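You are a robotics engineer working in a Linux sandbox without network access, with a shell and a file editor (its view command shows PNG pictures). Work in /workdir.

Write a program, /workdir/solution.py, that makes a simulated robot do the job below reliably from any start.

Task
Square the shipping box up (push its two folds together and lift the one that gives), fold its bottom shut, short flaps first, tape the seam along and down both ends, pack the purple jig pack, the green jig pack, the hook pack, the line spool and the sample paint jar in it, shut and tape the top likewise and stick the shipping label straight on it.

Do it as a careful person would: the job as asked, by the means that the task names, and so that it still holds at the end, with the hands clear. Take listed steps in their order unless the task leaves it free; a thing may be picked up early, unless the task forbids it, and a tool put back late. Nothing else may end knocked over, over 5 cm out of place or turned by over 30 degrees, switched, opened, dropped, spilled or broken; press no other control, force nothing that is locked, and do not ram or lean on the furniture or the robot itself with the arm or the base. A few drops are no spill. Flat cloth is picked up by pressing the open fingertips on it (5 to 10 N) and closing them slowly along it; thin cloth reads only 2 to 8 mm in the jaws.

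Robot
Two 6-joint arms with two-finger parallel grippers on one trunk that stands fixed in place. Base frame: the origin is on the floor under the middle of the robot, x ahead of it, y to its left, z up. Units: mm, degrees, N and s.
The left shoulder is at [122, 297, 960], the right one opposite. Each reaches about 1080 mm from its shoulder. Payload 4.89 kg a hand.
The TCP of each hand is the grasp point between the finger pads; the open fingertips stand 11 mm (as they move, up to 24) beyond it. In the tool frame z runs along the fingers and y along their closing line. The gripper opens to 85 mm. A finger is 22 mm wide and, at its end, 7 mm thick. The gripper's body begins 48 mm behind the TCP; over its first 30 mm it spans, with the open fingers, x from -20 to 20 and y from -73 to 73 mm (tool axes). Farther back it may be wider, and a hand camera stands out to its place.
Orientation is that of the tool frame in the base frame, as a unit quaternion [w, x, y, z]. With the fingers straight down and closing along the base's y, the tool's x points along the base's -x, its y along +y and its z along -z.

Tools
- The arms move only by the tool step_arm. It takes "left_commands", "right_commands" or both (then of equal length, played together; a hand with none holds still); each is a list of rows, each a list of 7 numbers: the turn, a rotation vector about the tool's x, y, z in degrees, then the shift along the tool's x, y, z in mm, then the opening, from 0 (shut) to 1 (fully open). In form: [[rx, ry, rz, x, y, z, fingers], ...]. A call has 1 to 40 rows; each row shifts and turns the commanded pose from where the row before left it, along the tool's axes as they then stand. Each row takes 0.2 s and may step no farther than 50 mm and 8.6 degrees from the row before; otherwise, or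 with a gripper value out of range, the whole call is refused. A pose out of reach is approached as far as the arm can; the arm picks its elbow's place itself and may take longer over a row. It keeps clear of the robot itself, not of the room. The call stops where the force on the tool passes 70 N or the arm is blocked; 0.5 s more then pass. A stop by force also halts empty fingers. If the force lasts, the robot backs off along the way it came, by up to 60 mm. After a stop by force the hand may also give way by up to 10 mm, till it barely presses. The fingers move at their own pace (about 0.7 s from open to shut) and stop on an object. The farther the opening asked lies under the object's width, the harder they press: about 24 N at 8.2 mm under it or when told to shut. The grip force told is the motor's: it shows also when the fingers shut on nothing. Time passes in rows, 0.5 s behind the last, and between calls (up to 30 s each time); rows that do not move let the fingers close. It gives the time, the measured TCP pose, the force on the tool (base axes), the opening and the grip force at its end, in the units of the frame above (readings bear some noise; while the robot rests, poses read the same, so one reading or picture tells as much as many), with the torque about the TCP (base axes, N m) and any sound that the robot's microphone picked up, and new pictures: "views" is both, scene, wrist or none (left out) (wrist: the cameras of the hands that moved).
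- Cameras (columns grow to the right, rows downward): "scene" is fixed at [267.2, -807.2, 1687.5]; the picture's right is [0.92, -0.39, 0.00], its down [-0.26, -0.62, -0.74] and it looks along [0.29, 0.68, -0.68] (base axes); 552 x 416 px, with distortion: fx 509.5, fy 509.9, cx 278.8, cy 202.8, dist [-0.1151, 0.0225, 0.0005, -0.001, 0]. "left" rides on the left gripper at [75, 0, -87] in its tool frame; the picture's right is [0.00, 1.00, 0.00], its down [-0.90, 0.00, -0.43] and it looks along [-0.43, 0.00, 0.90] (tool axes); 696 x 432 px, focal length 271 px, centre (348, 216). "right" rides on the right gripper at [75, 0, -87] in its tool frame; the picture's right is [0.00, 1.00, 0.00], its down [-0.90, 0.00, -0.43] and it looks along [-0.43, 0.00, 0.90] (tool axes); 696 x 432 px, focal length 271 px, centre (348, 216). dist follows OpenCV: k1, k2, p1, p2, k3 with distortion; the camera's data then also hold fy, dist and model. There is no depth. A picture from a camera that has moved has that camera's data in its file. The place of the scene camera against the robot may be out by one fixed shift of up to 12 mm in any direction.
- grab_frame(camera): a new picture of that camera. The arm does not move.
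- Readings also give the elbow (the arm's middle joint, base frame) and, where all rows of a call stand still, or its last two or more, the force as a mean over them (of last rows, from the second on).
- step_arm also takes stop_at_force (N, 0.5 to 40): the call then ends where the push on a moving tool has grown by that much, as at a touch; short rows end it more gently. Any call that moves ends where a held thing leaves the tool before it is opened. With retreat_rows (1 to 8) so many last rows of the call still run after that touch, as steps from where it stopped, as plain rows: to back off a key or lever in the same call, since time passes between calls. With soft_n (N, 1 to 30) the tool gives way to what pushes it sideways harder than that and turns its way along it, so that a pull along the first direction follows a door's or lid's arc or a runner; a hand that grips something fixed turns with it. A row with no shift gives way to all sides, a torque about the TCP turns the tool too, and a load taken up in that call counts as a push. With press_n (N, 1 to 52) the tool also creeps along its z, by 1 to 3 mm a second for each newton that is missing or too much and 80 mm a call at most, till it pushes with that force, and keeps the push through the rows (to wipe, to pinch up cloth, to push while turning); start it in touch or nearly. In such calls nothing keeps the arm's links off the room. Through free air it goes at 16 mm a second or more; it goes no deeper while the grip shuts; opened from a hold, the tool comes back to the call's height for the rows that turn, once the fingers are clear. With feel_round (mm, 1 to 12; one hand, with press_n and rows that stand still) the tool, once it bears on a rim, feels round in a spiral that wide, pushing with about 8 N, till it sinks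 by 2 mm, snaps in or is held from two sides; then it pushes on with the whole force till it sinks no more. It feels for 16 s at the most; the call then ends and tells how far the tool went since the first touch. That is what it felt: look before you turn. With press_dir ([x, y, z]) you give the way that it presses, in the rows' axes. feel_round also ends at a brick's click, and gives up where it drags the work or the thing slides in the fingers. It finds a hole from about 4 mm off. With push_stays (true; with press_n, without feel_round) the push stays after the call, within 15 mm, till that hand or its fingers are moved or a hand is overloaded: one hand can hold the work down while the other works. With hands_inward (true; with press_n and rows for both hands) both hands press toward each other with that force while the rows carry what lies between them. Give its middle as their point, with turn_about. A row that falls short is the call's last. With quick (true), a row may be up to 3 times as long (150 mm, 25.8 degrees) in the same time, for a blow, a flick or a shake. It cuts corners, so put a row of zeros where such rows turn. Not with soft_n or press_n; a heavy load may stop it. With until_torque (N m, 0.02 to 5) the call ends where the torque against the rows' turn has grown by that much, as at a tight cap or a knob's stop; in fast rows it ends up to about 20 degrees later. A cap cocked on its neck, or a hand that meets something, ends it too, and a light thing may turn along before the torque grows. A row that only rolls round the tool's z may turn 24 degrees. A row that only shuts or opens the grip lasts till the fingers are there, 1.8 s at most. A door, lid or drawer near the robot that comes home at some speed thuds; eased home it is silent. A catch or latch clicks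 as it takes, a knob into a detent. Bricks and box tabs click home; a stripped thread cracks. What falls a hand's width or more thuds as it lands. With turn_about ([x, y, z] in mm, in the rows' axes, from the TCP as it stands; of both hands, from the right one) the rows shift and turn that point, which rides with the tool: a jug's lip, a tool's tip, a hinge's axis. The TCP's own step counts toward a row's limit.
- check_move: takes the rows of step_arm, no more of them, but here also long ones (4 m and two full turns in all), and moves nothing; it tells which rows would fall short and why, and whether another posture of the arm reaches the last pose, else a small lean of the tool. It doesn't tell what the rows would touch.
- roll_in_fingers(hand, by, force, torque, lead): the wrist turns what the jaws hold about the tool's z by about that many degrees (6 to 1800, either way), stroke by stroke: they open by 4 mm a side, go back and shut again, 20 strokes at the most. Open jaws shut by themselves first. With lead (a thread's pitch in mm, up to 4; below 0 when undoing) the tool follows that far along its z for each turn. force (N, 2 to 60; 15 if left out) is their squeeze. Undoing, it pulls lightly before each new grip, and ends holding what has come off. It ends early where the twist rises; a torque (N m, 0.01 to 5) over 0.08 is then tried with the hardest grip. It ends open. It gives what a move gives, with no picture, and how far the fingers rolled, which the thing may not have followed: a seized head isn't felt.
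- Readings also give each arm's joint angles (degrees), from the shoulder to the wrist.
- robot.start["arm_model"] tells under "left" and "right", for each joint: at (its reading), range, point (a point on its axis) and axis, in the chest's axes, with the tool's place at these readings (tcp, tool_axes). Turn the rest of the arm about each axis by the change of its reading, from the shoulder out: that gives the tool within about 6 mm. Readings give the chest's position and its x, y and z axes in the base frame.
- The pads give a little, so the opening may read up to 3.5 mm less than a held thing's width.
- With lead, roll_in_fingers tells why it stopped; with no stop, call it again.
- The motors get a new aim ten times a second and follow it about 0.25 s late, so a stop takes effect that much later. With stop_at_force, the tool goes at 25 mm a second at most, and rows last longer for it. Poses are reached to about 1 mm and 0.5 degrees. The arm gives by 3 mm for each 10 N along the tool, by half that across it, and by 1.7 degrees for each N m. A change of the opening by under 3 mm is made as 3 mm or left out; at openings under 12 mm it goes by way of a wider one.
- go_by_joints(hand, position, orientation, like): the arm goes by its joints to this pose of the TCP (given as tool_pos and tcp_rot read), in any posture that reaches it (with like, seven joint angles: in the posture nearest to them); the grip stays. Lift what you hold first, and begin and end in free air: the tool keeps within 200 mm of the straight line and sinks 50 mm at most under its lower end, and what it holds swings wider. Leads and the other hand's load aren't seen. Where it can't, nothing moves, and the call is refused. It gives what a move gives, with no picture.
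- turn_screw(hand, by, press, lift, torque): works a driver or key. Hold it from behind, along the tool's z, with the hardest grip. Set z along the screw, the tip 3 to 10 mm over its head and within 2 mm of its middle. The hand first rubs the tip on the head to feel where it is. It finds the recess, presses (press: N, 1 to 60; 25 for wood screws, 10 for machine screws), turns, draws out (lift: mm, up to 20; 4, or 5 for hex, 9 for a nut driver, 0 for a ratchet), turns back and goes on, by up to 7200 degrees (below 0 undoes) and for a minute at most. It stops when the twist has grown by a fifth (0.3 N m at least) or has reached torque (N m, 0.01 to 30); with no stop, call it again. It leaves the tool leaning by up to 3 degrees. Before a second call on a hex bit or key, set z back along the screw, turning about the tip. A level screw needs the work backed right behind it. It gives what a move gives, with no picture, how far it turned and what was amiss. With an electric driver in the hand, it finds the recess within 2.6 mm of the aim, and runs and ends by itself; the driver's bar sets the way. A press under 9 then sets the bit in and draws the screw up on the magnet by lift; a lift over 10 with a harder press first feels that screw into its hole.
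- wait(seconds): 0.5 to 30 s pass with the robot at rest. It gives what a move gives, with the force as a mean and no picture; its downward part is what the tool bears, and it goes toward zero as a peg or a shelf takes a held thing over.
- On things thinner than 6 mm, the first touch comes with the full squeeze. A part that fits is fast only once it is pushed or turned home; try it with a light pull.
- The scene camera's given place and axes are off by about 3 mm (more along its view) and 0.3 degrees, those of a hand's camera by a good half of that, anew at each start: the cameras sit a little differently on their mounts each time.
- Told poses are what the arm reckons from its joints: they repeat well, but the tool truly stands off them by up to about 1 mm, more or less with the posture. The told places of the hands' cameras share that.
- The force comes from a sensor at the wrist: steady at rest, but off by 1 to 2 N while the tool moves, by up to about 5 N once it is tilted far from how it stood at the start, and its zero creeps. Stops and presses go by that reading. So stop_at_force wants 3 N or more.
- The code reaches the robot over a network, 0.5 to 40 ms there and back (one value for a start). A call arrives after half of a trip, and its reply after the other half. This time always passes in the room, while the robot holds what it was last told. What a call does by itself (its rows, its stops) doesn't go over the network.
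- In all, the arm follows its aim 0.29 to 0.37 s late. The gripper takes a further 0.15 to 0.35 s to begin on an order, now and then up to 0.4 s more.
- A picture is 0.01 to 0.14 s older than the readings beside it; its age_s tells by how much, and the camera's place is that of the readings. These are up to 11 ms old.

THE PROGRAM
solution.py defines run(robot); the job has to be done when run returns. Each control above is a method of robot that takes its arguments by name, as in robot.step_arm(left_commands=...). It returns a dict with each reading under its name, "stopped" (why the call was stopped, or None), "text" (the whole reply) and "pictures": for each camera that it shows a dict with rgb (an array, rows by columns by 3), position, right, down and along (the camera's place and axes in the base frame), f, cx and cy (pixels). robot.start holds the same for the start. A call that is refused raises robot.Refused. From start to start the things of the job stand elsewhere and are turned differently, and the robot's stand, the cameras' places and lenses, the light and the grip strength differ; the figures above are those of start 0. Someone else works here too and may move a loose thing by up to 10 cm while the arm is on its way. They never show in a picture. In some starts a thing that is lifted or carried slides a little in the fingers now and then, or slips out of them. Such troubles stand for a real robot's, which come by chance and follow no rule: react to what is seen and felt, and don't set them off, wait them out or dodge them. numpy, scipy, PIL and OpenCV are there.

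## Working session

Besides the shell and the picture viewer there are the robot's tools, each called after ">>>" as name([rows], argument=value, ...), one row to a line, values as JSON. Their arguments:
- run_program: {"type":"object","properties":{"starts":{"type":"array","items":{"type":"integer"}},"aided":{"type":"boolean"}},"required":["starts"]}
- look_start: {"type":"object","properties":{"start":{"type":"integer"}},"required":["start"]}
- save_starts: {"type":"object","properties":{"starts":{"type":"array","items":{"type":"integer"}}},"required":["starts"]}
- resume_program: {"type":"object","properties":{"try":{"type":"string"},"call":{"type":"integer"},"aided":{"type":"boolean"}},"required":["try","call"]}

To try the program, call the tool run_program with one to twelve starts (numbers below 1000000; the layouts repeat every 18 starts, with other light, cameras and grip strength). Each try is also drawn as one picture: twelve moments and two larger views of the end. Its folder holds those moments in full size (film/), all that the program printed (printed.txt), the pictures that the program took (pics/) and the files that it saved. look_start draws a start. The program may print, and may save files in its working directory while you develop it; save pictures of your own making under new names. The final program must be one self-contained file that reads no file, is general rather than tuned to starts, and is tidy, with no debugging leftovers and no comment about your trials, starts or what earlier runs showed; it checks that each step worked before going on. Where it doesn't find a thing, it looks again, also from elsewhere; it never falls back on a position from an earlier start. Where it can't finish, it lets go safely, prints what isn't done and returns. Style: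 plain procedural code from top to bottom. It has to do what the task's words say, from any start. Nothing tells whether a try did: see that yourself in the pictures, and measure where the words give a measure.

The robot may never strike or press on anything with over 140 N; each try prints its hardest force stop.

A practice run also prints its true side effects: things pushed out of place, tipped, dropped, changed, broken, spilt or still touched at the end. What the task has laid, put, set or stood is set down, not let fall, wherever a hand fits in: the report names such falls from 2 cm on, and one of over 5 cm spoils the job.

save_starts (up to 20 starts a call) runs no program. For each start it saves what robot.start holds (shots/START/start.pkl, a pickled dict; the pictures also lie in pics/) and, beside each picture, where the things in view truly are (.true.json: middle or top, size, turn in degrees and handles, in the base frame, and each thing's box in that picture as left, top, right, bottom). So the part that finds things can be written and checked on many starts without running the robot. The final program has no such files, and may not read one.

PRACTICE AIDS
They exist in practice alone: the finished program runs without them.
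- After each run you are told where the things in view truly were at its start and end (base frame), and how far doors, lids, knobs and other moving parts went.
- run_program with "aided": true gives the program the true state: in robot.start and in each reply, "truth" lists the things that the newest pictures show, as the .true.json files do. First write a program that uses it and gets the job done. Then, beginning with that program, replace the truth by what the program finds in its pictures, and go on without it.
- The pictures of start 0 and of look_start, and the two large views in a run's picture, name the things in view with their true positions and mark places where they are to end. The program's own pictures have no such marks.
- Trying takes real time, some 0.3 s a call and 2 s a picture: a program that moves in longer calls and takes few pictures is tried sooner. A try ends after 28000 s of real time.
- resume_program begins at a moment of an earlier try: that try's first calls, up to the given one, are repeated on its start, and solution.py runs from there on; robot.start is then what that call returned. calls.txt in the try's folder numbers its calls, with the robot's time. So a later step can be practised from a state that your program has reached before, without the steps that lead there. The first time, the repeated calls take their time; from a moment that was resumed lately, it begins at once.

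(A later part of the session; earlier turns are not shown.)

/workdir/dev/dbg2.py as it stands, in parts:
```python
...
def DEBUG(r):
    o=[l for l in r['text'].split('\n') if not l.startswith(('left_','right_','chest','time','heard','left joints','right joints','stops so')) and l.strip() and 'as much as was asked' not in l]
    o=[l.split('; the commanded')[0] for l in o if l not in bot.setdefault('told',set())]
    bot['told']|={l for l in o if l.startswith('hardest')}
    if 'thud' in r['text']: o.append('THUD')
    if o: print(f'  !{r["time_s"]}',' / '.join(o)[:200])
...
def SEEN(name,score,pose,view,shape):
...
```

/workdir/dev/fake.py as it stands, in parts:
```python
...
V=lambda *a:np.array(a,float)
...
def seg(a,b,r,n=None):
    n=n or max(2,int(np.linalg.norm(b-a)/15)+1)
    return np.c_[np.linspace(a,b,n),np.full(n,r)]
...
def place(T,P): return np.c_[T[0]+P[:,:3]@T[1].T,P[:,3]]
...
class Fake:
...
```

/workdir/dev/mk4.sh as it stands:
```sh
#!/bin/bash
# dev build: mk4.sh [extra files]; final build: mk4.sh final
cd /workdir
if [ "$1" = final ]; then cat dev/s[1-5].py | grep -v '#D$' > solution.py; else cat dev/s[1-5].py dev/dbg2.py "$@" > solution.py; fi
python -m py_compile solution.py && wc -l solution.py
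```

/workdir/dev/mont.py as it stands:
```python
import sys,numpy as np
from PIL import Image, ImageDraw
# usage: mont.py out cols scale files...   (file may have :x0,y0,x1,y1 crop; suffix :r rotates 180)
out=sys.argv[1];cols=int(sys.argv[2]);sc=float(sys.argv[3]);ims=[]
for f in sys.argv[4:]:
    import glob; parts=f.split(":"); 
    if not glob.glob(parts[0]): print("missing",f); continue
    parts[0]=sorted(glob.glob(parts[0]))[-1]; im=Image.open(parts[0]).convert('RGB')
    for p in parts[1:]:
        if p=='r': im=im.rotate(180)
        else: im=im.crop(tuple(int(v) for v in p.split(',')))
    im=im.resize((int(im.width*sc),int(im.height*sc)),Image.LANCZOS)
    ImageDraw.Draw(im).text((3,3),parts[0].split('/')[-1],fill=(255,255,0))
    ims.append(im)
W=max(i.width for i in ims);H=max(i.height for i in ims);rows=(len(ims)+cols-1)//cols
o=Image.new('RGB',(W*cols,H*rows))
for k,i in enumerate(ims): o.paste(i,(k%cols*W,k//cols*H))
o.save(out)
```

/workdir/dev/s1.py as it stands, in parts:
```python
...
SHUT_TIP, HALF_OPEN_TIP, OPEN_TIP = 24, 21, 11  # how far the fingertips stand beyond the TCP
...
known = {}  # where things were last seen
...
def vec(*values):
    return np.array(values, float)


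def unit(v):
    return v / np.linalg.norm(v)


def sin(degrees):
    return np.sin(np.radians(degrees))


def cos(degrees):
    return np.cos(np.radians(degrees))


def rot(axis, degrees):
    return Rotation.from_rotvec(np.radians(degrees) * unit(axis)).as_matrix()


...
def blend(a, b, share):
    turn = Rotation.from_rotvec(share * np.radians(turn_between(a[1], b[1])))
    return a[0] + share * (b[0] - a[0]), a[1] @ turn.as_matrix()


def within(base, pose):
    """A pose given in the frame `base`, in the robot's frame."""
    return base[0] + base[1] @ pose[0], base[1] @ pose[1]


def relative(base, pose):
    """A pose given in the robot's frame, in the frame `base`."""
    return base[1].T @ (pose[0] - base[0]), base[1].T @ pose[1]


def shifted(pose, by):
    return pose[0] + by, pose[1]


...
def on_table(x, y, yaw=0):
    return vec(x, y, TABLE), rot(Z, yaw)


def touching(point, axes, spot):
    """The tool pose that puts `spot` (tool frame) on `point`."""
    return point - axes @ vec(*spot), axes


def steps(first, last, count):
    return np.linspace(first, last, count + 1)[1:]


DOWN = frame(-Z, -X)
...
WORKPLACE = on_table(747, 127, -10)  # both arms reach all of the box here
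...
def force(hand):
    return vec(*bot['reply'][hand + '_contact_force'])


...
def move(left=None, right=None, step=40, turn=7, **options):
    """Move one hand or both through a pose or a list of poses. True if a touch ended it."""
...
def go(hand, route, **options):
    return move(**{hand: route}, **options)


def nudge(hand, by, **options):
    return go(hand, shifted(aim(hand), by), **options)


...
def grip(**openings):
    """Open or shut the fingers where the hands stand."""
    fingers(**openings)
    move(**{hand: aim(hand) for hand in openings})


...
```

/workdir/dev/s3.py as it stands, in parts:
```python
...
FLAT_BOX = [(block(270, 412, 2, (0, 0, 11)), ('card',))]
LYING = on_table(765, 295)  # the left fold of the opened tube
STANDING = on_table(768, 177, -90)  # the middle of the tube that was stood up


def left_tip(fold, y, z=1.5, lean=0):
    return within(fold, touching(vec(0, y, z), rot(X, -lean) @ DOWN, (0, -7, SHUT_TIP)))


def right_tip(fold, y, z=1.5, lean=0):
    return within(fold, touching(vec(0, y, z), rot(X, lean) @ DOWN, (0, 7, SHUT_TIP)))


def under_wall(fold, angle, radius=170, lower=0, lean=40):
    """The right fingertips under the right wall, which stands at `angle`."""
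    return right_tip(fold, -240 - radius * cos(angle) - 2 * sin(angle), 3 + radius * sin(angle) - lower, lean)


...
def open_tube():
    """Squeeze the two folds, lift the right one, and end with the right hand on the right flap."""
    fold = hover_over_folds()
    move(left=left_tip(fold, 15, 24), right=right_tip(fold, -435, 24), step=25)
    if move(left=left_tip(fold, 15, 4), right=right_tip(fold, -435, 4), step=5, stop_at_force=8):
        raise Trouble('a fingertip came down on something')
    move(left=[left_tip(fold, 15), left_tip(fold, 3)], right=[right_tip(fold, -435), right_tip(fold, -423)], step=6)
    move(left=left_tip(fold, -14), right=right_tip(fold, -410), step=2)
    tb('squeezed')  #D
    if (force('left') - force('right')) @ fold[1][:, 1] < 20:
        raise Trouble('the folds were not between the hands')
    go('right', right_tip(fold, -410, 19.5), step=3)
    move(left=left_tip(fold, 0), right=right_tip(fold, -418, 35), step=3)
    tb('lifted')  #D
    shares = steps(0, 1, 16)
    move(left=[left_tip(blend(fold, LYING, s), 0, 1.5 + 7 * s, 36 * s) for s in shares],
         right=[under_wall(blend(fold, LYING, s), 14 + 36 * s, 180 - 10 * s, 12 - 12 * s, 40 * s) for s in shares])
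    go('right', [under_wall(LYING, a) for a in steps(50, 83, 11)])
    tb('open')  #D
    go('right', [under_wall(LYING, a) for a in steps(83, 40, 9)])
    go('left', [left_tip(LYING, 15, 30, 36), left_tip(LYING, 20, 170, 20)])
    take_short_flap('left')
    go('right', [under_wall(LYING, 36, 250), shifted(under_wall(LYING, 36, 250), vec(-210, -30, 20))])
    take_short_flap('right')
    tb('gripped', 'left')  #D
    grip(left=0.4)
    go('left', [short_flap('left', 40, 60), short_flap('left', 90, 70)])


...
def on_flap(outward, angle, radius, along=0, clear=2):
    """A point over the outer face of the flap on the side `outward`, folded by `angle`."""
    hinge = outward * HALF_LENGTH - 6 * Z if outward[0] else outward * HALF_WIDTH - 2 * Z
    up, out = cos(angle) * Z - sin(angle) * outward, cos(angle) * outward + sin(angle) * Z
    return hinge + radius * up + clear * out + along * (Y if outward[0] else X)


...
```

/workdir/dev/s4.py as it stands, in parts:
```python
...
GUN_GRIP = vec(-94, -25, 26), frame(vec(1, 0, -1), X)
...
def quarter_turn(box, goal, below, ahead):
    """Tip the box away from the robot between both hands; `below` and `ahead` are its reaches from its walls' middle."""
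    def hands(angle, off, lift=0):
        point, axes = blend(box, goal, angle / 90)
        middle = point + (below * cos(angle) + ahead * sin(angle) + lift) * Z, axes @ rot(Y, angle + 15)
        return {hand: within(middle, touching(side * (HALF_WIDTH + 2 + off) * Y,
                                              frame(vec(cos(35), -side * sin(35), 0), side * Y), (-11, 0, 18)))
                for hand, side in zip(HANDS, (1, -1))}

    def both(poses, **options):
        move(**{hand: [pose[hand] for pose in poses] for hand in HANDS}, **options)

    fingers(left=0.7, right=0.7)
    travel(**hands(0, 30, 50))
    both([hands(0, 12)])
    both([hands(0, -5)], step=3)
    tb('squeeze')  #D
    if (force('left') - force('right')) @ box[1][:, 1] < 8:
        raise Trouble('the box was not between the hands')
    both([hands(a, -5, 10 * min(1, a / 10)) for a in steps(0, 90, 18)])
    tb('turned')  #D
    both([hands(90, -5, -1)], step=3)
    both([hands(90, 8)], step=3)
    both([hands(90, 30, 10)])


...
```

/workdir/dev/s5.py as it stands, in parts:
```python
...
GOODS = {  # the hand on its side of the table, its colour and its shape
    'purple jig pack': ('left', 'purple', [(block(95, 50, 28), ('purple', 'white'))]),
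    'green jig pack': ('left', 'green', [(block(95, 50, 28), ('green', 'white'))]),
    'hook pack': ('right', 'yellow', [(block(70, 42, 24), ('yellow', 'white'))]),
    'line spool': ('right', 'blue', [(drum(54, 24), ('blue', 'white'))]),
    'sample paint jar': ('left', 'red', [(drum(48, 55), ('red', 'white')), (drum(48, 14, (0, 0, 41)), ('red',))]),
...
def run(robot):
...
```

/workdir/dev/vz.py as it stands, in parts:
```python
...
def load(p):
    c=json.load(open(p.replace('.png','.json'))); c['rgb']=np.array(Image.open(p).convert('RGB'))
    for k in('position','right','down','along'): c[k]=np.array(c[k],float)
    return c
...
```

```bash
cd /workdir; cat dev/fake.py; cat dev/sim.py; cat dev/aik.py; python -c "
import pickle
L=pickle.load(open('dev/layouts.pkl','rb'))
print(type(L)); print(L[0])"
```

```text
"""offline fake robot: integrates rows, reports reach / clearances"""
import pickle, numpy as np
from scipy.spatial.transform import Rotation
V=lambda *a:np.array(a,float)
X,Y,Z=np.eye(3); unit=lambda v:v/np.linalg.norm(v)
exec(open('/workdir/dev/aik.py').read())
def seg(a,b,r,n=None):
    n=n or max(2,int(np.linalg.norm(b-a)/15)+1)
    return np.c_[np.linspace(a,b,n),np.full(n,r)]
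def hand_pts(op):
    P=[seg(V(0,0,-142),V(0,0,-105),38),seg(V(0,-20,-90),V(0,20,-90),22),seg(V(-45,-15,-106),V(-45,15,-106),16),seg(V(78,-15,-104),V(78,15,-104),19)]
    w=op/2; tip=24-13*(op/85)**2
    for s in(-1,1):
        P+=[seg(V(x,s*(w+4),tip-4),V(x,s*(w+6),-18),4.5) for x in(-7,0,7)]
        P+=[seg(V(x,s*(w+12),-22),V(x,s*(50+0.13*op),-66),10) for x in(-8,8)]+[seg(V(0,s*(50+0.13*op),-66),V(0,s*25,-88),12)]
    return np.vstack(P)
def place(T,P): return np.c_[T[0]+P[:,:3]@T[1].T,P[:,3]]
def arm_pts(h,T):
    k=aik(h,T); l=k['l']*(1 if h=='right' else 1); l=unit(k['W2']-k['W1'])
    return k,np.vstack([seg(k['B']+134*l,k['E']+134*l,55),seg(k['E']+134*l,k['E'],58),seg(k['E'],k['W1'],42),seg(k['W1']-10*l,k['W2'],42),seg(k['W2']-15*k['m'],k['W'],42),seg(k['W']-15*T[1][:,2],k['W']+100*T[1][:,2],40)])
def dist(A,B): return (np.linalg.norm(A[:,None,:3]-B[None,:,:3],axis=2)-A[:,3:]-B[None,:,3]).min()
def boxdist(P,T,half):
    q=np.abs((P[:,:3]-T[0])@T[1])-half; return (np.linalg.norm(np.maximum(q,0),axis=1)+np.minimum(q.max(1),0)-P[:,3]).min()
class Fake:
    class Refused(Exception): pass
    def __init__(s,n=0,verbose=True):
        s.start=pickle.load(open(f'/workdir/shots/{n}/start.pkl','rb')); s.T={}; s.op={'left':85,'right':85}; s.t=0; s.n=0; s.verbose=verbose; s.extra={}; s.obst=[]; s.fast=[]; s.log=[]
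        for h in('left','right'):
            w,x,y,z=s.start[h+'_tcp_rot']; s.T[h]=(V(*s.start[h+'_tool_pos']),Rotation.from_quat([x,y,z,w]).as_matrix())
    def state(s):
        k={};A={};H={}
        for h in s.T:
            k[h],A[h]=arm_pts(h,s.T[h]); P=hand_pts(s.op[h])
            if h in s.extra: P=np.vstack([P,s.extra[h]])
            H[h]=place(s.T[h],P)
        d=dict(DL=817-k['left']['D'],DR=817-k['right']['D'],aa=dist(A['left'],A['right']),ah=min(dist(A['left'],H['right']),dist(H['left'],A['right'])),hh=dist(H['left'],H['right']))
        for h in s.T:
            q=k[h]['q']; d['q5'+h[0]]=min(q[4],180-q[4]); d['q3'+h[0]]=158-q[2]; d['q6'+h[0]]=175-abs(q[5]); d['q4'+h[0]]=min(q[3]+66,273-q[3])
            P=np.vstack([A[h],H[h]]); d['tab'+h[0]]=boxdist(P,(V(1000,0,720),np.eye(3)),V(405,900,20))
            d['self'+h[0]]=dist(A[h][:-22],H[h])
            P2=np.vstack([A[h][-28:],H[h]]); d['body'+h[0]]=min(boxdist(P2,(V(0,0,380),np.eye(3)),V(200,250,380)),boxdist(P2,(V(0,0,600),np.eye(3)),V(150,250,500)))
            if s.obst:
                d['ob'+h[0]]=min(boxdist(P[np.linalg.norm(P[:,:3]-s.T[h][0],axis=1)>(0 if h in s.fast else 62)],T,half) for T,half in s.obst)
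        return d,k
    def reply(s,stopped=None):
        r=dict(time_s=round(s.t,1),stopped=stopped,text='',pictures={})
        for h,(p,R) in s.T.items():
            q=Rotation.from_matrix(R).as_quat(); r.update({h+'_tool_pos':list(p),h+'_tcp_rot':[q[3],*q[:3]],h+'_contact_force':[0,0,0],h+'_torque':[0,0,0],h+'_opening':s.op[h],h+'_grip_force':0})
        return r
    def step_arm(s,left_commands=None,right_commands=None,**o):
        C={h:c for h,c in(('left',left_commands),('right',right_commands)) if c}; worst={}
        for i in range(len(next(iter(C.values())))):
            for h,c in C.items():
                r=np.array(c[i]); assert np.linalg.norm(r[:3])<=8.6 and np.linalg.norm(r[3:6])<=50,r
                p,R=s.T[h]; s.T[h]=(p+R@r[3:6],R@Rotation.from_rotvec(np.radians(r[:3])).as_matrix()); s.op[h]=85*r[6]
            s.fast=[h for h,c in C.items() if np.linalg.norm(c[i][3:6])>26 or np.linalg.norm(c[i][:3])>5.5]
            d,k=s.state(); s.t+=0.2; s.log.append(d)
            for n,v in d.items(): worst[n]=min(worst.get(n,1e9),v)
        s.t+=0.5; s.n+=1
        lim=dict(DL=15,DR=15,aa=70,ah=50,hh=25,q5=20,q3=10,q6=10,q4=10,tab=0,ob=12,self=-15,body=30)
        w=' '.join(f'{n}={v:.0f}' for n,v in worst.items() if v<lim.get(n,lim.get(n[:-1],15)))
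        if s.verbose and (w or s.verbose>1): print(f"   call {s.n} {'+'.join(h[0] for h in C)} {w}  q6 {k['left']['q'][5]:.0f},{k['right']['q'][5]:.0f}")
        return s.reply()
    def wait(s,seconds): s.t+=seconds; return s.reply()
    def grab_frame(s,camera): return s.reply()
import sys
exec(open('/workdir/dev/fake.py').read())
for f in('p0','dbg','p_square','p_close','p_tape','p_flip','p_pack','p_label','main0'): exec(open(f'/workdir/dev/{f}.py').read())
def plate(a,b,c):
    u,v=b-a,c-a; return (a+(u+v)/2,np.column_stack([unit(u),unit(v),unit(np.cross(u,v))])),V(np.linalg.norm(u)/2,np.linalg.norm(v)/2,2)
def lying(x,yl,th):
    up=184*V(0,-cos(th),sin(th)); a=V(x-136,yl+4,743); L=272*X; b=a-244*Y
    return [plate(a,a+L,a+up),plate(b,b+L,b+up),plate(a+up,a+up+L,b+up)]
def standing(box,short=0,long=0):
    o=[((box[0]-V(0,0,(box[0][2]-740)/2+2),box[1]),V(124,94,(box[0][2]-740)/2-2))]
    W=lambda p:box[0]+box[1]@p
    for s in(1,-1):
        o.append(plate(*[W(on_flap(s*X,short,r_,al,0)) for r_,al in((0,-88),(0,88),(86,-88))]))
        o.append(plate(*[W(on_flap(s*Y,long,r_,al,0)) for r_,al in((0,-120),(0,120),(90,-120))]))
    return o
OB={}
def tb(tag,*a,**k):
    if tag in OB: r.obst=OB[tag]()
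    if r.verbose: print('['+tag+']',f'{r.t:.0f}s')
import builtins
def gunpts():
    P=[seg(V(-153,-16,0),V(-45,-16,0),14)]+[seg(V(39+36*np.cos(a),9+36*np.sin(a),-8),V(39+36*np.cos(a),9+36*np.sin(a),8),18) for a in np.arange(0,6.28,0.5)]+[seg(V(90,-30,w),V(142.5,-51.5,w),11) for w in(-18,0,18)]+[seg(V(90,0,w),V(131,-25,w),6) for w in(-22,0,22)]
    return place(relative(GUN_GRIP,(V(0,0,0),np.eye(3))),np.vstack(P))
_ts=tape_seam
def tape_seam(box):
    r.extra['right']=gunpts(); p=globals().get('print'); globals()['print']=lambda *a,**k:builtins.print(*a,**k) if str(a[0]).startswith(('   call','[')) else (r.verbose and builtins.print('[',a[0],']'))
    _ts(box); globals()['print']=builtins.print; r.extra.pop('right')

def pinch(hand,what,*a): grip(**{hand:0})

def setob(x,z=924):
    box=(vec(CX,CY,z),rot(Z,PSI)); tube=(vec(745,YL-118,924),rot(Z,-90))
    OB.update({'open':lambda:lying(x-30,YL,40),'gripped':lambda:[],'stands':lambda:standing(tube,0),'folding':lambda:standing(tube,100),'creased':lambda:standing(tube,81),'taken':lambda:[],'swung':lambda:standing(box,81),
      'pre':lambda:standing(box,90),'held':lambda:standing(box,90),'gripA':lambda:standing(box,90,80),'flat':lambda:standing(box,90,90),'squeeze':lambda:[],'over':lambda:standing((vec(CX,CY,835),rot(Z,PSI)))})
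def press(hand,way,n,free,k): nudge(hand,way*2); return 2
def aik(h,T,flip=1):
    """closed-form joints (deg) and link points; stretch = shoulder-to-wrist distance (max 817)"""
    s=1 if h=='right' else -1; B=V(60,-420*s,960); p,R=T; z=R[:,2]; W=p-242*z; d=W-B
    phi=np.arctan2(d[1],d[0])-np.arcsin(np.clip(s*134/np.hypot(d[0],d[1]),-1,1))
    r=V(np.cos(phi),np.sin(phi),0); l=V(-r[1],r[0],0); m=flip*unit(np.cross(z,l))
    w=W-100*m-B; a,b=w@r,w[2]; D=np.hypot(a,b); Dc=min(D,816.9)
    q3=np.pi-np.arccos(np.clip((425**2+392**2-Dc**2)/(2*425*392),-1,1))
    q2=np.arctan2(a,b)-np.arctan2(392*np.sin(q3),425+392*np.cos(q3))
    el=np.arctan2(m[2],m@r); q4=np.degrees(q2+q3+el); q4=(q4+76)%360-76
    q5=flip*np.degrees(np.arccos(np.clip(s*z@l,-1,1)))
    q6=s*np.degrees(np.arctan2(R[:,1]@m,-R[:,0]@m))
    E=B+425*(r*np.sin(q2)+Z*np.cos(q2)); W1=B+a*r+b*Z
    return dict(q=np.r_[s*np.degrees(phi),np.degrees(q2),np.degrees(q3),q4,q5,q6],D=D,W=W,W1=W1,W2=W-100*m,E=E,l=l*s,B=B,m=m)
<class 'dict'>
{'flat': (np.float64(771.6666666666666), np.float64(402.6666666666667), np.float64(0.30152946166241235)), 'gun': (np.float64(932.7255581775455), np.float64(-151.88390511419067), np.float64(-3.687839323800068)), 'purple': (697.0, 589.0, 168.0), 'green': (698.0, 499.0, -4.0), 'hook': (681.0, -78.0, -58.0), 'spool': (656.0, -291.0, 163.0), 'jar': (837.0, 708.0, 7.0), 'label': (909.0, 542.0, -121.0)}
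```

```bash
cd /workdir; python -c "
import pickle,numpy as np
L=pickle.load(open('dev/layouts.pkl','rb'))
for k,v in L.items(): print(k,' '.join(f'{n}:'+','.join(f'{x:.0f}' for x in p) for n,p in v.items()))
"
cat > dev/sim2.py <<'E'
import sys,re
exec(open('/workdir/dev/fake.py').read())
src=''.join(open(f'/workdir/dev/s{i}.py').read() for i in range(1,6))
src=src.replace("(force('left') - force('right')) @ fold[1][:, 1] < 20","False").replace("(force('left') - force('right')) @ box[1][:, 1] < 8","False")
exec(src)
LAY=pickle.load(open('/workdir/dev/layouts.pkl','rb'))
def plate(a,b,c):
    u,v=b-a,c-a; return (a+(u+v)/2,np.column_stack([unit(u),unit(v),unit(np.cross(u,v))])),V(np.linalg.norm(u)/2,np.linalg.norm(v)/2,2)
def standing(box,h,short=0,long=0,hollow=False):
    top=shifted(box,h*Z); W=lambda p:top[0]+top[1]@p
    o=[((box[0]+V(0,0,h/2-2),box[1]),V(124,94,h/2-2))]
    if hollow: o=[(within(box,(V(s*122,0,h/2),np.eye(3))),V(2,94,h/2)) for s in(1,-1)]+[(within(box,(V(0,s*92,h/2),np.eye(3))),V(124,2,h/2)) for s in(1,-1)]
    for s in(1,-1):
        o.append(plate(*[W(on_flap(s*X,short,r_,al,0)) for r_,al in((0,-88),(0,88),(86,-88))]))
        o.append(plate(*[W(on_flap(s*Y,long,r_,al,0)) for r_,al in((0,-120),(0,120),(90,-120))]))
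    return o
def lying(th):
    up=184*V(0,-cos(th),sin(th)); a=LYING[0]+V(-136,4,3); L=272*X; b=a-244*Y
    return [plate(a,a+L,a+up),plate(b,b+L,b+up),plate(a+up,a+up+L,b+up)]
def gunpts():
    P=[seg(V(-153,-16,0),V(-45,-16,0),14)]+[seg(V(39+36*np.cos(a),9+36*np.sin(a),-8),V(39+36*np.cos(a),9+36*np.sin(a),8),18) for a in np.arange(0,6.28,0.5)]+[seg(V(90,-30,w),V(142.5,-51.5,w),11) for w in(-18,0,18)]+[seg(V(90,0,w),V(131,-25,w),6) for w in(-22,0,22)]
    P=np.vstack(P); P[:,:3]+=V(-39,-9,29)
    return place(relative(GUN_GRIP,(V(0,0,0),np.eye(3))),P)
LOG=DEBUG=SEEN=lambda *a,**k:None
lab=lambda tag:tb(tag)
class Mask:
    def __getitem__(s,k): return np.ones(3)
def look(hand): r.t+=0.3; return {'tape':Mask()}
def project(view,p): return np.zeros((len(p),2))
def match(view,shape,guess,*a): return 0.9,guess
def spot_flat_box(view,guess=None,span=0):
    x,y,a=L['flat']; f=on_table(x,y,a); return shifted(f,f[1]@(-210*Y))
def spot_gun(view):
    x,y,a=L['gun']; g=on_table(x,y,a); return shifted(g,g[1]@vec(39,9,0))
def spot_good(view,name):
    k=[k for k in L if k in name][0]; return on_table(*L[k]),np.ptp(GOODS[name][2][0][0],axis=0)
def spot_label(view): x,y,a=L['label']; return on_table(x,y,a+90)
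def blobs(view,c,z): return [known['box'][0]]
def heard(s): return 9
def press(hand,way,n,free,k): nudge(hand,way*2); return 2
def pinch(hand,what,least=2,most=8):
    grip(**{hand:(least+most)/170})
    if 'gun' in what: r.extra['right']=gunpts()
    r.carry=what
_f=fingers
def fingers(**o):
    _f(**o)
    for h in o: r.extra.pop(h,None)
def HUB(t): tb('hub '+t)
def loose():
    return [(shifted(on_table(*L['label'][:2],L['label'][2]+90),36*Z),V(66,50,36))]
def tb(tag,*a):
    J=S['job']; W=WORKPLACE; h=184 if J<3 else 95
    ob={'open':lambda:lying(40),'gripped':lambda:[],'stands':lambda:standing(STANDING,184),'folding':lambda:standing(STANDING,184,100),'creased':lambda:standing(STANDING,184,81),
     'taken':lambda:[],'pre':lambda:standing(W,h,90),'held':lambda:standing(W,h,90),'gripA':lambda:standing(W,h,90,80),'flat':lambda:standing(W,h,90,90),'squeeze':lambda:[],'over':lambda:standing(W,95,0,0,True)}
    if tag in ob: r.obst=ob[tag]()+loose()
    S['tag']=tag
def SKIP(n):
    S['job']=n; S['tag']=''; S['t'].append(round(r.t))
    if n==5: r.obst=standing(WORKPLACE,95)+loose()
    if n==7: r.obst=standing(WORKPLACE,95,90,90)
    return False
LIM=dict(DL=3,DR=3,aa=50,ah=30,hh=15,q5=15,q3=5,q6=3,q4=5,tab=-3,ob=8,self=-18,body=20)
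class F2(Fake):
    def step_arm(s,**k):
        n0=len(s.log); rep=Fake.step_arm(s,**k); f=sys._getframe(1)
        while f.f_code.co_name in('move','go','travel','nudge','grip','park','both','<lambda>','find','press'): f=f.f_back
        where=f'{S["job"]}:{f.f_code.co_name}:{src.splitlines()[f.f_lineno-1].strip()[:50]}'
        for n in s.log[-1]:
            v=min(d[n] for d in s.log[n0:] if n in d)
            if v<LIM.get(n,LIM.get(n[:-1])): BAD.setdefault(where,{}).setdefault(n,{}); BAD[where][n][s.num]=min(BAD[where][n].get(s.num,999),round(v))
        return rep
BAD={}
for num in (list(map(int,sys.argv[1:])) or range(18)):
    r=F2(num,False); r.num=num; L=LAY[num]; S={'t':[]}; known.clear(); r.obst=loose(); run(r); print(num,S['t'],round(r.t),r.n)
for w,d in BAD.items():
    print(w)
    for n,v in d.items(): print('     ',n,v if len(v)<7 else f'{len(v)}x min {min(v.values())}@{min(v,key=v.get)} max {max(v.values())}')
E
time python dev/sim2.py 0
```

```text
0 flat:772,403,0 gun:933,-152,-4 purple:697,589,168 green:698,499,-4 hook:681,-78,-58 spool:656,-291,163 jar:837,708,7 label:909,542,-121
1 flat:824,406,1 gun:965,-164,-12 purple:730,520,-19 green:847,668,-112 hook:715,-82,-61 spool:676,-223,5 jar:751,643,153 label:907,498,-87
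2 flat:771,352,0 gun:955,-186,-8 purple:678,467,28 green:813,642,81 hook:719,-104,116 spool:735,-250,-3 jar:702,561,-33 label:830,459,-102
3 flat:822,405,1 gun:973,-122,7 purple:753,537,134 green:722,674,66 hook:727,-44,156 spool:822,-275,91 jar:852,694,85 label:890,503,-71
4 flat:824,357,1 gun:963,-178,4 purple:725,532,137 green:724,402,179 hook:753,-90,-1 spool:705,-285,-70 jar:864,625,83 label:840,456,-86
5 flat:824,360,1 gun:978,-232,-18 purple:734,663,172 green:759,508,137 hook:727,-113,-96 spool:725,-281,149 jar:842,650,112 label:933,467,-112
6 flat:774,409,1 gun:987,-156,16 purple:761,519,166 green:736,642,42 hook:687,-49,62 spool:697,-269,-88 jar:641,705,82 label:922,509,-93
7 flat:823,356,1 gun:945,-267,29 purple:775,557,19 green:775,453,-9 hook:734,-102,-10 spool:711,-179,-164 jar:853,691,-116 label:915,456,-91
8 flat:775,405,1 gun:965,-142,0 purple:693,551,-12 green:692,723,58 hook:731,-158,-164 spool:715,-263,29 jar:823,647,0 label:907,512,-107
9 flat:772,458,1 gun:938,-125,-10 purple:726,594,167 green:787,502,-14 hook:711,-78,62 spool:716,-212,111 jar:804,697,66 label:912,580,-84
10 flat:824,358,1 gun:935,-236,-11 purple:702,551,163 green:729,415,-174 hook:792,-102,177 spool:708,-309,118 jar:802,652,-165 label:843,487,-84
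11 flat:823,360,1 gun:948,-237,-4 purple:789,484,53 green:766,649,62 hook:742,-149,101 spool:739,-242,79 jar:690,465,63 label:905,451,-102
12 flat:829,406,1 gun:976,-150,-8 purple:781,545,3 green:714,460,1 hook:716,-120,-93 spool:756,-245,71 jar:787,657,-110 label:942,517,-76
13 flat:828,404,1 gun:1022,-107,-6 purple:816,696,-100 green:722,465,-5 hook:795,-138,-8 spool:832,-261,-46 jar:705,679,-98 label:875,513,-97
14 flat:835,356,-2 gun:1031,-188,18 purple:835,537,85 green:800,428,18 hook:734,-152,-145 spool:686,-281,-53 jar:698,687,52 label:954,488,-79
15 flat:776,354,1 gun:947,-163,6 purple:814,663,130 green:762,518,-29 hook:683,-123,14 spool:722,-227,152 jar:676,637,-134 label:898,456,-100
16 flat:825,354,1 gun:1003,-234,15 purple:724,552,-6 green:740,448,151 hook:772,-95,149 spool:724,-204,-137 jar:848,606,-177 label:882,483,-71
17 flat:822,357,1 gun:1051,-168,5 purple:731,545,-104 green:731,435,-3 hook:729,-116,-127 spool:817,-204,97 jar:809,686,-165 label:886,487,-79
The box is packed, taped and labelled.
0 [0, 75, 138, 221, 257, 405, 446, 529] 605 254
0:stand_tube_up:move(**{hand: shifted(aim(hand), 75 * Z) for hand 
      DL {0: -5}
      DR {0: 1}
1:crease_short_flaps:both([0, *steps(0, 130, 18)])
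      obl {0: -7}
      obr {0: -7}
1:crease_short_flaps:both(steps(130, 60, 8))
      obl {0: -7}
      obr {0: -7}
2:lay:go('right', shifted(stretch[0], depth * way), step
      obr {0: -7}
2:lay:depth += press('right', way, newtons, free, stiffn
      obr {0: -9}
2:lay:go('right', [shifted(pose, depth * way) for pose i
      obr {0: -13}
2:roll_tape:go('right', [roller(far + 5, 0, 78), roller(far + 
      obr {0: -6}
2:brace_box:nudge('left', 45 * Z)
      obr {0: -7}
2:brace_box:go('left', [shifted(aim('left'), top[1] @ (110 * Y
      obr {0: -7}
2:brace_box:go('left', shifted(brace, -7 * Z), step=4)
      obr {0: -7}
2:brace_box:press('left', -Z, 20, free, 2.4)
      obr {0: -7}
2:roll_tape:go('right', [roller(-end - 9, 2, 42), roller(-end 
      obr {0: -9}
2:roll_tape:go('right', [roller(near - 2, 4 - tail, 45), rolle
      obr {0: -11}
2:roll_tape:go('right', roller(-end - 45, 4 - tail, 55), step=
      obr {0: -4}
4:lay_in_box:travel(**{hand: [at_height(take, carry), at_height
      DR {0: 1}
4:lay_in_box:go(hand, at_height(put, carry), step=25)
      DR {0: 1}
4:in_box:travel(**{hand: [raised(hand, over[0][2]), over]})
      DR {0: 0}
5:fold_short_flaps:move(left=[on_far_flap(top, min(a, 25 + a / 2)) fo
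      obr {0: 7}
5:fold_short_flaps:go('left', [on_far_flap(top, a) for a in steps(71,
      obr {0: 7}
5:fold_long_flaps:travel(right=[shifted(right_flap(0, -200), top[1] 
      q4r {0: 4}
6:lay:go('right', shifted(stretch[0], depth * way), step
      obr {0: -7}
6:lay:depth += press('right', way, newtons, free, stiffn
      obr {0: -9}
6:lay:go('right', [shifted(pose, depth * way) for pose i
      obr {0: -13}
6:roll_tape:go('right', [roller(far + 5, 0, 78), roller(far + 
      obr {0: -6}
6:brace_box:nudge('left', 45 * Z)
      obr {0: -7}
6:brace_box:go('left', [shifted(aim('left'), top[1] @ (110 * Y
      obr {0: -7}
6:brace_box:go('left', shifted(brace, -7 * Z), step=4)
      obr {0: -7}
6:brace_box:press('left', -Z, 20, free, 2.4)
      obr {0: -7}
6:roll_tape:go('right', [roller(-end - 9, 2, 42), roller(-end 
      obr {0: -9}
6:roll_tape:go('right', [roller(near - 2, 4 - tail, 45), rolle
      obr {0: -11}
6:roll_tape:go('right', roller(-end - 45, 4 - tail, 55), step=
      obr {0: -4}
7:stick_label:travel(right=[shifted(hold(60), vec(0, -120, 60)),
      obr {0: 5}
real	0m6.474s
user	0m6.417s
sys	0m0.143s
```

```bash
cd /workdir; sed -i 's/^for w,d in BAD.items():/for w,d in BAD.items():\n    if w.split(":")[1] in("lay","brace_box","crease_short_flaps") or "go(\x27right\x27, [roller" in w: d={n:v for n,v in d.items() if not n.startswith("ob")}\n    if not d: continue/' dev/sim2.py; time python dev/sim2.py | grep -v "^The box"
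```

```text
0 [0, 75, 138, 221, 257, 405, 446, 529] 605 254
1 [0, 76, 140, 222, 258, 409, 450, 533] 608 254
2 [0, 75, 138, 221, 257, 410, 451, 533] 608 254
3 [0, 75, 139, 221, 257, 409, 450, 533] 608 254
4 [0, 76, 139, 222, 258, 406, 447, 530] 604 254
5 [0, 76, 139, 221, 257, 412, 453, 535] 610 254
6 [0, 76, 139, 228, 264, 418, 458, 547] 623 256
7 [0, 75, 139, 226, 262, 411, 451, 539] 614 256
8 [0, 76, 139, 221, 257, 411, 452, 535] 610 254
9 [0, 76, 139, 222, 258, 411, 452, 535] 610 254
10 [0, 76, 139, 222, 258, 406, 447, 530] 604 254
11 [0, 76, 139, 221, 257, 418, 458, 541] 616 255
12 [0, 76, 139, 221, 257, 411, 452, 534] 609 255
13 [0, 76, 139, 221, 257, 410, 451, 534] 609 254
14 [0, 76, 139, 227, 263, 417, 457, 546] 621 256
15 [0, 76, 139, 222, 258, 408, 449, 531] 606 254
16 [0, 76, 139, 228, 264, 410, 450, 539] 614 256
17 [0, 76, 139, 222, 258, 413, 454, 537] 611 254
0:stand_tube_up:move(**{hand: shifted(aim(hand), 75 * Z) for hand 
      DL 18x min -5@0 max -5
      DR 18x min 1@0 max 1
2:roll_tape:go('right', roller(-end - 45, 4 - tail, 55), step=
      obr 18x min -4@0 max -4
4:lay_in_box:travel(**{hand: [at_height(take, carry), at_height
      DR 18x min 1@0 max 1
      obl {14: 4}
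4:lay_in_box:go(hand, at_height(put, carry), step=25)
      DR 18x min 1@0 max 1
4:in_box:travel(**{hand: [raised(hand, over[0][2]), over]})
      DR 18x min 0@0 max 0
5:fold_short_flaps:move(left=[on_far_flap(top, min(a, 25 + a / 2)) fo
      obr 18x min 7@0 max 7
5:fold_short_flaps:go('left', [on_far_flap(top, a) for a in steps(71,
      obr 18x min 7@0 max 7
5:fold_long_flaps:travel(right=[shifted(right_flap(0, -200), top[1] 
      q4r 18x min 4@0 max 4
6:roll_tape:go('right', roller(-end - 45, 4 - tail, 55), step=
      obr 18x min -4@0 max -4
7:stick_label:travel(right=[shifted(hold(60), vec(0, -120, 60)),
      obr 18x min 5@0 max 5
0:open_tube:if move(left=left_tip(fold, 15, 4), right=right_ti
      obl 9x min -3@4 max 8
0:open_tube:move(left=[left_tip(fold, 15), left_tip(fold, 3)],
      obl 9x min -5@4 max 7
0:open_tube:move(left=left_tip(fold, -14), right=right_tip(fol
      obl {1: 3, 3: 0, 4: -5, 11: 1, 16: 6}
0:open_tube:go('right', right_tip(fold, -410, 19.5), step=3)
      obl {1: 5, 3: 4, 4: 8}
0:open_tube:move(left=left_tip(fold, 0), right=right_tip(fold,
      obl {1: 3, 3: 0, 4: -4, 11: 2, 16: 7}
0:open_tube:move(left=[left_tip(blend(fold, LYING, s), 0, 1.5 
      obl {1: 6, 2: 3, 3: 4, 4: -15, 11: 4}
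0:open_tube:go('left', [left_tip(LYING, 15, 30, 36), left_tip(
      obl {2: 0, 4: -6}
4:take_good:travel(**{hand: [raised(hand, 970), at_height(over
      obr {3: 8}
0:open_tube:go('right', [under_wall(LYING, a) for a in steps(5
      obl {4: -1}
0:open_tube:go('right', [under_wall(LYING, a) for a in steps(8
      obl {4: -1}
4:take_good:if go(hand, take, step=5, stop_at_force=6) and too
      obl {11: -4, 14: -2}
4:pinch:
      obl {11: 1, 14: 0}
real	1m52.532s
user	1m50.960s
sys	0m0.124s
```

```bash
cd /workdir; ls shots/4 shots/4/pics; python - <<'E'
import json
for f in ['shots/4/pics/000_left.true.json','shots/4/pics/000_scene.true.json']:
    try: T=json.load(open(f))
    except Exception as e: print(e); continue
    T=T if isinstance(T,list) else T.get('things',T)
    for t in T: print(str(t)[:260])
    break
E
python dev/mont.py /tmp/m.png 2 1.3 shots/4/pics/000_left.png shots/4/pics/000_scene.png shots/11/pics/000_left.png shots/14/pics/000_left.png
```

```text
shots/4:
pics
start.pkl

shots/4/pics:
000_left.json
000_left.png
000_left.true.json
000_right.json
000_right.png
000_right.true.json
000_scene.json
000_scene.png
000_scene.true.json
{'name': 'shipping box', 'centre': [824.0, 240.0, 742.0], 'size': [240.0, 91.0, 4.0], 'yaw': -90.0, 'tilt': 0, 'foot_top_z': [740.0, 743.0]}
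{'name': 'jig pack', 'centre': [725.0, 532.0, 754.0], 'size': [95.0, 50.0, 28.0], 'yaw': 137.0, 'tilt': 0, 'foot_top_z': [740.0, 768.0], 'box': [403, 250, 450, 302]}
{'name': 'shipping box inside', 'top': [784.0, 240.0, 833.0], 'size': [228.0, 168.0], 'yaw': -90.0}
{'name': 'jig pack', 'centre': [724.0, 402.0, 754.0], 'size': [95.0, 50.0, 28.0], 'yaw': 179.0, 'tilt': 0, 'foot_top_z': [740.0, 768.0], 'box': [350, 251, 379, 300]}
{'name': 'hook pack', 'centre': [753.0, -90.0, 752.0], 'size': [70.0, 42.0, 24.0], 'yaw': -1.0, 'tilt': 0, 'foot_top_z': [740.0, 764.0], 'box': [93, 269, 135, 305]}
{'name': 'line spool', 'centre': [705.0, -285.0, 752.0], 'size': [54.0, 54.0, 24.0], 'yaw': -70.0, 'tilt': 0, 'foot_top_z': [740.0, 764.0], 'box': [0, 251, 25, 282]}
{'name': 'sample paint jar', 'centre': [864.0, 625.0, 767.0], 'size': [48.0, 48.0, 55.0], 'yaw': 83.0, 'tilt': 0, 'foot_top_z': [740.0, 795.0]}
{'name': 'shipping label', 'centre': [840.0, 456.0, 815.0], 'size': [92.0, 130.0, 0.0], 'yaw': -86.0, 'tilt': 0, 'foot_top_z': [815.0, 816.0], 'box': [367, 319, 418, 369]}
{'name': 'shipping box back bottom flap', 'centre': [733.0, 60.0, 752.0], 'handles': [[695.0, 21.0, 752.0]], 'moves': 'turns', 'axis': [0.0, -1.0, 0.0], 'pivot': [778.0, 60.0, 752.0], 'now': 0.0, 'shut_open': [90.0, 0.0], 'box': [119, 259, 252, 297]}
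{'name': 'shipping box right bottom flap', 'centre': [737.0, 30.0, 745.0], 'handles': [[699.0, 59.0, 744.0]], 'moves': 'turns', 'axis': [0.0, 1.0, -0.03], 'pivot': [782.0, 30.0, 745.0], 'now': -0.0, 'shut_open': [90.0, 0.0], 'box': [162, 258, 216, 259]}
{'name': 'shipping box left bottom flap', 'centre': [737.0, 270.0, 749.0], 'handles': [[699.0, 241.0, 750.0]], 'moves': 'turns', 'axis': [0.0, -1.0, 0.03], 'pivot': [782.0, 270.0, 749.0], 'now': 0.0, 'shut_open': [90.0, 0.0], 'box': [248, 259, 341, 299]}
```

View /tmp/m.png

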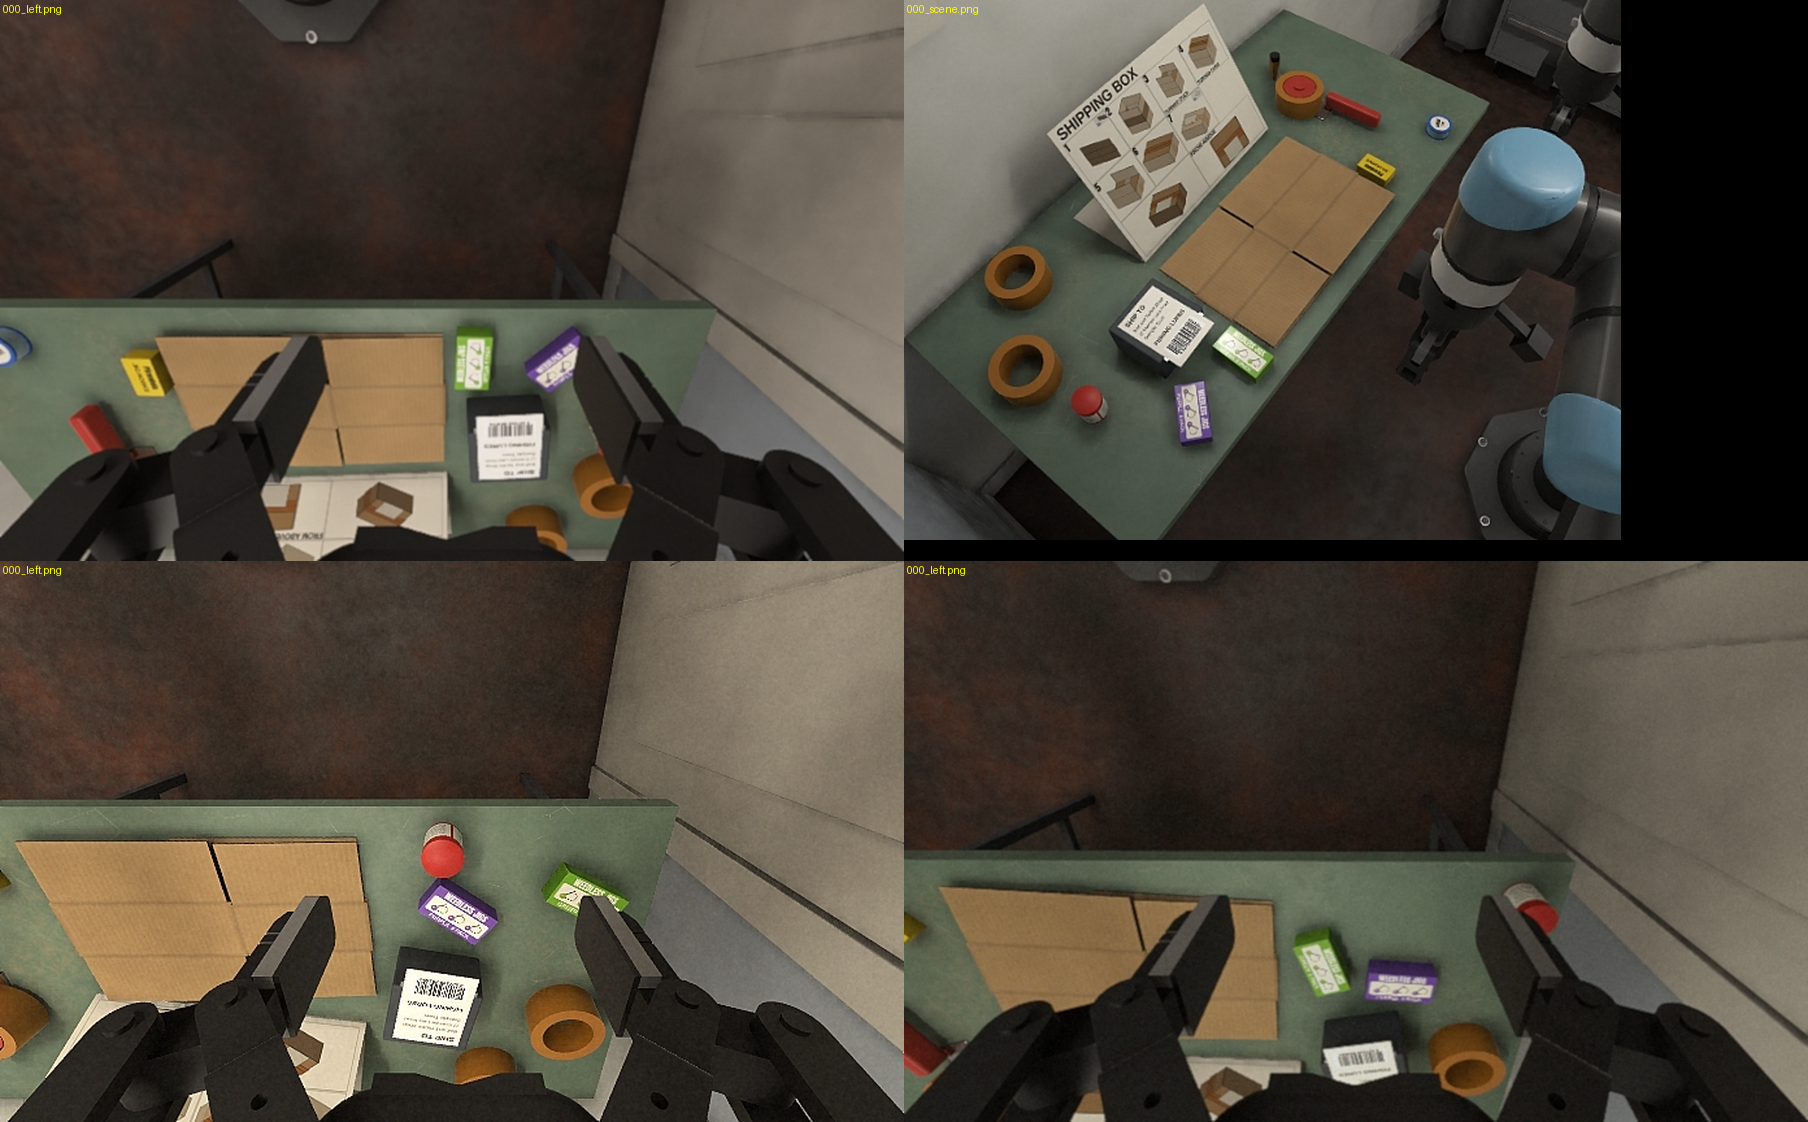

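```bash
cd /workdir; python - <<'E'
s=open('dev/s3.py').read()
s=s.replace("LYING = on_table(765, 295)","LYING = on_table(765, 282)").replace("STANDING = on_table(768, 177, -90)","STANDING = on_table(760, 172, -90)")
s=s.replace('''def left_tip(fold, y, z=1.5, lean=0):
    return within(fold, touching(vec(0, y, z), rot(X, -lean) @ DOWN, (0, -7, SHUT_TIP)))''','''def left_tip(fold, y, z=1.5, lean=-18):
    return within(fold, touching(vec(10, y, z + 12 * max(0, sin(lean))), rot(X, -lean) @ DOWN, (0, -7, SHUT_TIP)))''')
s=s.replace("touching(vec(0, y, z), rot(X, lean) @ DOWN, (0, 7, SHUT_TIP))","touching(vec(27, y, z), rot(X, lean) @ DOWN, (0, 7, SHUT_TIP))")
s=s.replace("move(left=left_tip(fold, -14), right=","move(left=left_tip(fold, -11), right=")
s=s.replace("move(left=left_tip(fold, 0), right=right_tip(fold, -418, 35)","move(left=left_tip(fold, 2), right=right_tip(fold, -418, 35)")
s=s.replace("left_tip(fold, 3)]","left_tip(fold, 6)]")
s=s.replace("left_tip(blend(fold, LYING, s), 0, 1.5 + 7 * s, 36 * s) for s in shares","left_tip(blend(fold, LYING, s), 2 - 2 * s, lean=26 * s - 18) for s in shares")
s=s.replace("""    go('right', [under_wall(LYING, a) for a in steps(50, 83, 11)])
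    tb('open')  #D
    go('right', [under_wall(LYING, a) for a in steps(83, 40, 9)])
    go('left', [left_tip(LYING, 15, 30, 36), left_tip(LYING, 20, 170, 20)])
""","""    for angles in (steps(50, 83, 11), steps(83, 40, 9)):
        move(left=[left_tip(LYING, 0, lean=0.85 * a - 34.5) for a in angles], right=[under_wall(LYING, a) for a in angles])
        tb('open')  #D
    go('left', [left_tip(LYING, 15, 30, 0), left_tip(LYING, 20, 170, 0)])
""")
open('dev/s3.py','w').write(s)
E
python dev/sim2.py 2 4 10 | grep -v "^The box" | grep -A3 "^0:\|^1:"; dev/mk4.sh
```

```text
0:stand_tube_up:move(**{hand: shifted(aim(hand), 75 * Z) for hand 
      DL {2: 1, 4: 1, 10: 1}
2:roll_tape:go('right', roller(-end - 45, 4 - tail, 55), step=
      obr {2: -4, 4: -4, 10: -4}
1144 solution.py
```

>>> run_program(starts=[0], aided=true)

```text
start 0: the program crashed; ended at 2 s after 1 calls; force stops 0; side effects: none; picture: runs/051_start0/film.png
truly, at the start (base frame, mm): shipping box middle [774.0, 290.0, 742.0], turned -90.0 degrees; jig pack middle [697.0, 589.0, 754.0], turned 168.0 degrees; shipping box inside top [734.0, 290.0, 833.0], turned -90.0 degrees; jig pack middle [698.0, 499.0, 754.0], turned -4.0 degrees; hook pack middle [681.0, -78.0, 752.0], turned -58.0 degrees; line spool middle [656.0, -291.0, 752.0], turned 163.0 degrees; sample paint jar middle [837.0, 708.0, 767.0], turned 7.0 degrees; shipping label middle [909.0, 542.0, 815.0], turned -121.0 degrees; shipping box left bottom flap middle [687.0, 320.0, 749.0], turned to 0.0 degrees (shut 90.0, open 0.0); shipping box front bottom flap middle [683.0, 290.0, 742.0], turned to 0.0 degrees (shut 90.0, open 0.0); shipping box back bottom flap middle [683.0, 110.0, 752.0], turned to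 0.0 degrees (shut 90.0, open 0.0); shipping box right bottom flap middle [687.0, 80.0, 745.0], turned to -0.0 degrees (shut 90.0, open 0.0); shipping box left wall middle [774.0, 320.0, 749.0], turned to 2.0 degrees (shut 90.0, open 0.0); label feeder middle [924.0, 533.0, 777.0], turned -121.0 degrees; shipping box right wall middle [774.0, 80.0, 745.0], turned to 2.0 degrees (shut 90.0, open 0.0); shipping box back wall middle [774.0, 110.0, 752.0], turned to 178.0 degrees (shut 90.0, open 0.0)
truly, at the end (base frame, mm): shipping box middle [774.0, 290.0, 742.0], turned -90.0 degrees; jig pack middle [697.0, 589.0, 754.0], turned 168.0 degrees; shipping box inside top [734.0, 290.0, 833.0], turned -90.0 degrees; jig pack middle [698.0, 499.0, 754.0], turned -4.0 degrees; hook pack middle [681.0, -78.0, 752.0], turned -58.0 degrees; line spool middle [656.0, -291.0, 752.0], turned 163.0 degrees; sample paint jar middle [837.0, 708.0, 767.0], turned 7.0 degrees; shipping label middle [909.0, 542.0, 815.0], turned -121.0 degrees; shipping box left bottom flap middle [687.0, 320.0, 749.0], turned to 0.0 degrees (shut 90.0, open 0.0); shipping box front bottom flap middle [683.0, 290.0, 742.0], turned to 0.0 degrees (shut 90.0, open 0.0); shipping box left wall middle [774.0, 320.0, 749.0], turned to 2.0 degrees (shut 90.0, open 0.0); label feeder middle [924.0, 533.0, 777.0], turned -121.0 degrees; shipping box left top flap middle [861.0, 320.0, 749.0], turned to 0.0 degrees (shut 90.0, open 0.0); shipping box front top flap middle [865.0, 290.0, 742.0], turned to 0.0 degrees (shut 90.0, open 0.0)
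truly, parts that move: shipping box left bottom flap turns from 90 (shut) to 0 (open) degrees: 0 at the start, 0 to 0 on the way, 0 at the end; shipping box front bottom flap turns from 90 (shut) to 0 (open) degrees: 0 at the start, 0 to 0 on the way, 0 at the end; shipping box back bottom flap turns from 90 (shut) to 0 (open) degrees: 0 at the start, 0 to 0 on the way, 0 at the end; shipping box right bottom flap turns from 90 (shut) to 0 (open) degrees: -0 at the start, -0 to -0 on the way, -0 at the end; shipping box left wall turns from 90 (shut) to 0 (open) degrees: 2 at the start, 2 to 2 on the way, 2 at the end; shipping box right wall turns from 90 (shut) to 0 (open) degrees: 2 at the start, 2 to 2 on the way, 2 at the end; shipping box back wall turns from 90 (shut) to 0 (open) degrees: 178 at the start, 178 to 178 on the way, 178 at the end; shipping box left top flap turns from 90 (shut) to 0 (open) degrees: 0 at the start, 0 to 0 on the way, 0 at the end
== 0 t=0.0 call 0
Traceback (most recent call last):
  File "solution.py", line 1092, in run
    job()
    ~~~^^
  File "solution.py", line 533, in square_box
    park('right')
    ~~~~^^^^^^^^^
  File "solution.py", line 244, in park
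    travel(**{hand: [raised(hand, 980), PARK[hand]] for hand in hands})
    ~~~~~~^^^^^^^^^^^^^^^^^^^^^^^^^^^^^^^^^^^^^^^^^^^^^^^^^^^^^^^^^^^^^
  File "solution.py", line 235, in travel
    move(**dense, step=45, turn=8.5)
    ~~~~^^^^^^^^^^^^^^^^^^^^^^^^^^^^
  File "solution.py", line 174, in move
    DEBUG(reply)  #D
    ~~~~~^^^^^^^
  File "solution.py", line 1112, in DEBUG
    bot['told']|={l for l in o if l.startswith('hardest')}
    ~~~^^^^^^^^
KeyError: 'told'
```

```bash
cd /workdir; sed -i "s/    bot\['told'\]|=/    bot['told']=bot.get('told',set())|/" dev/dbg2.py; dev/mk4.sh; wc -l dev/s[1-5].py
```

```text
1144 solution.py
  301 dev/s1.py
  118 dev/s2.py
  240 dev/s3.py
  185 dev/s4.py
  254 dev/s5.py
 1098 total
```

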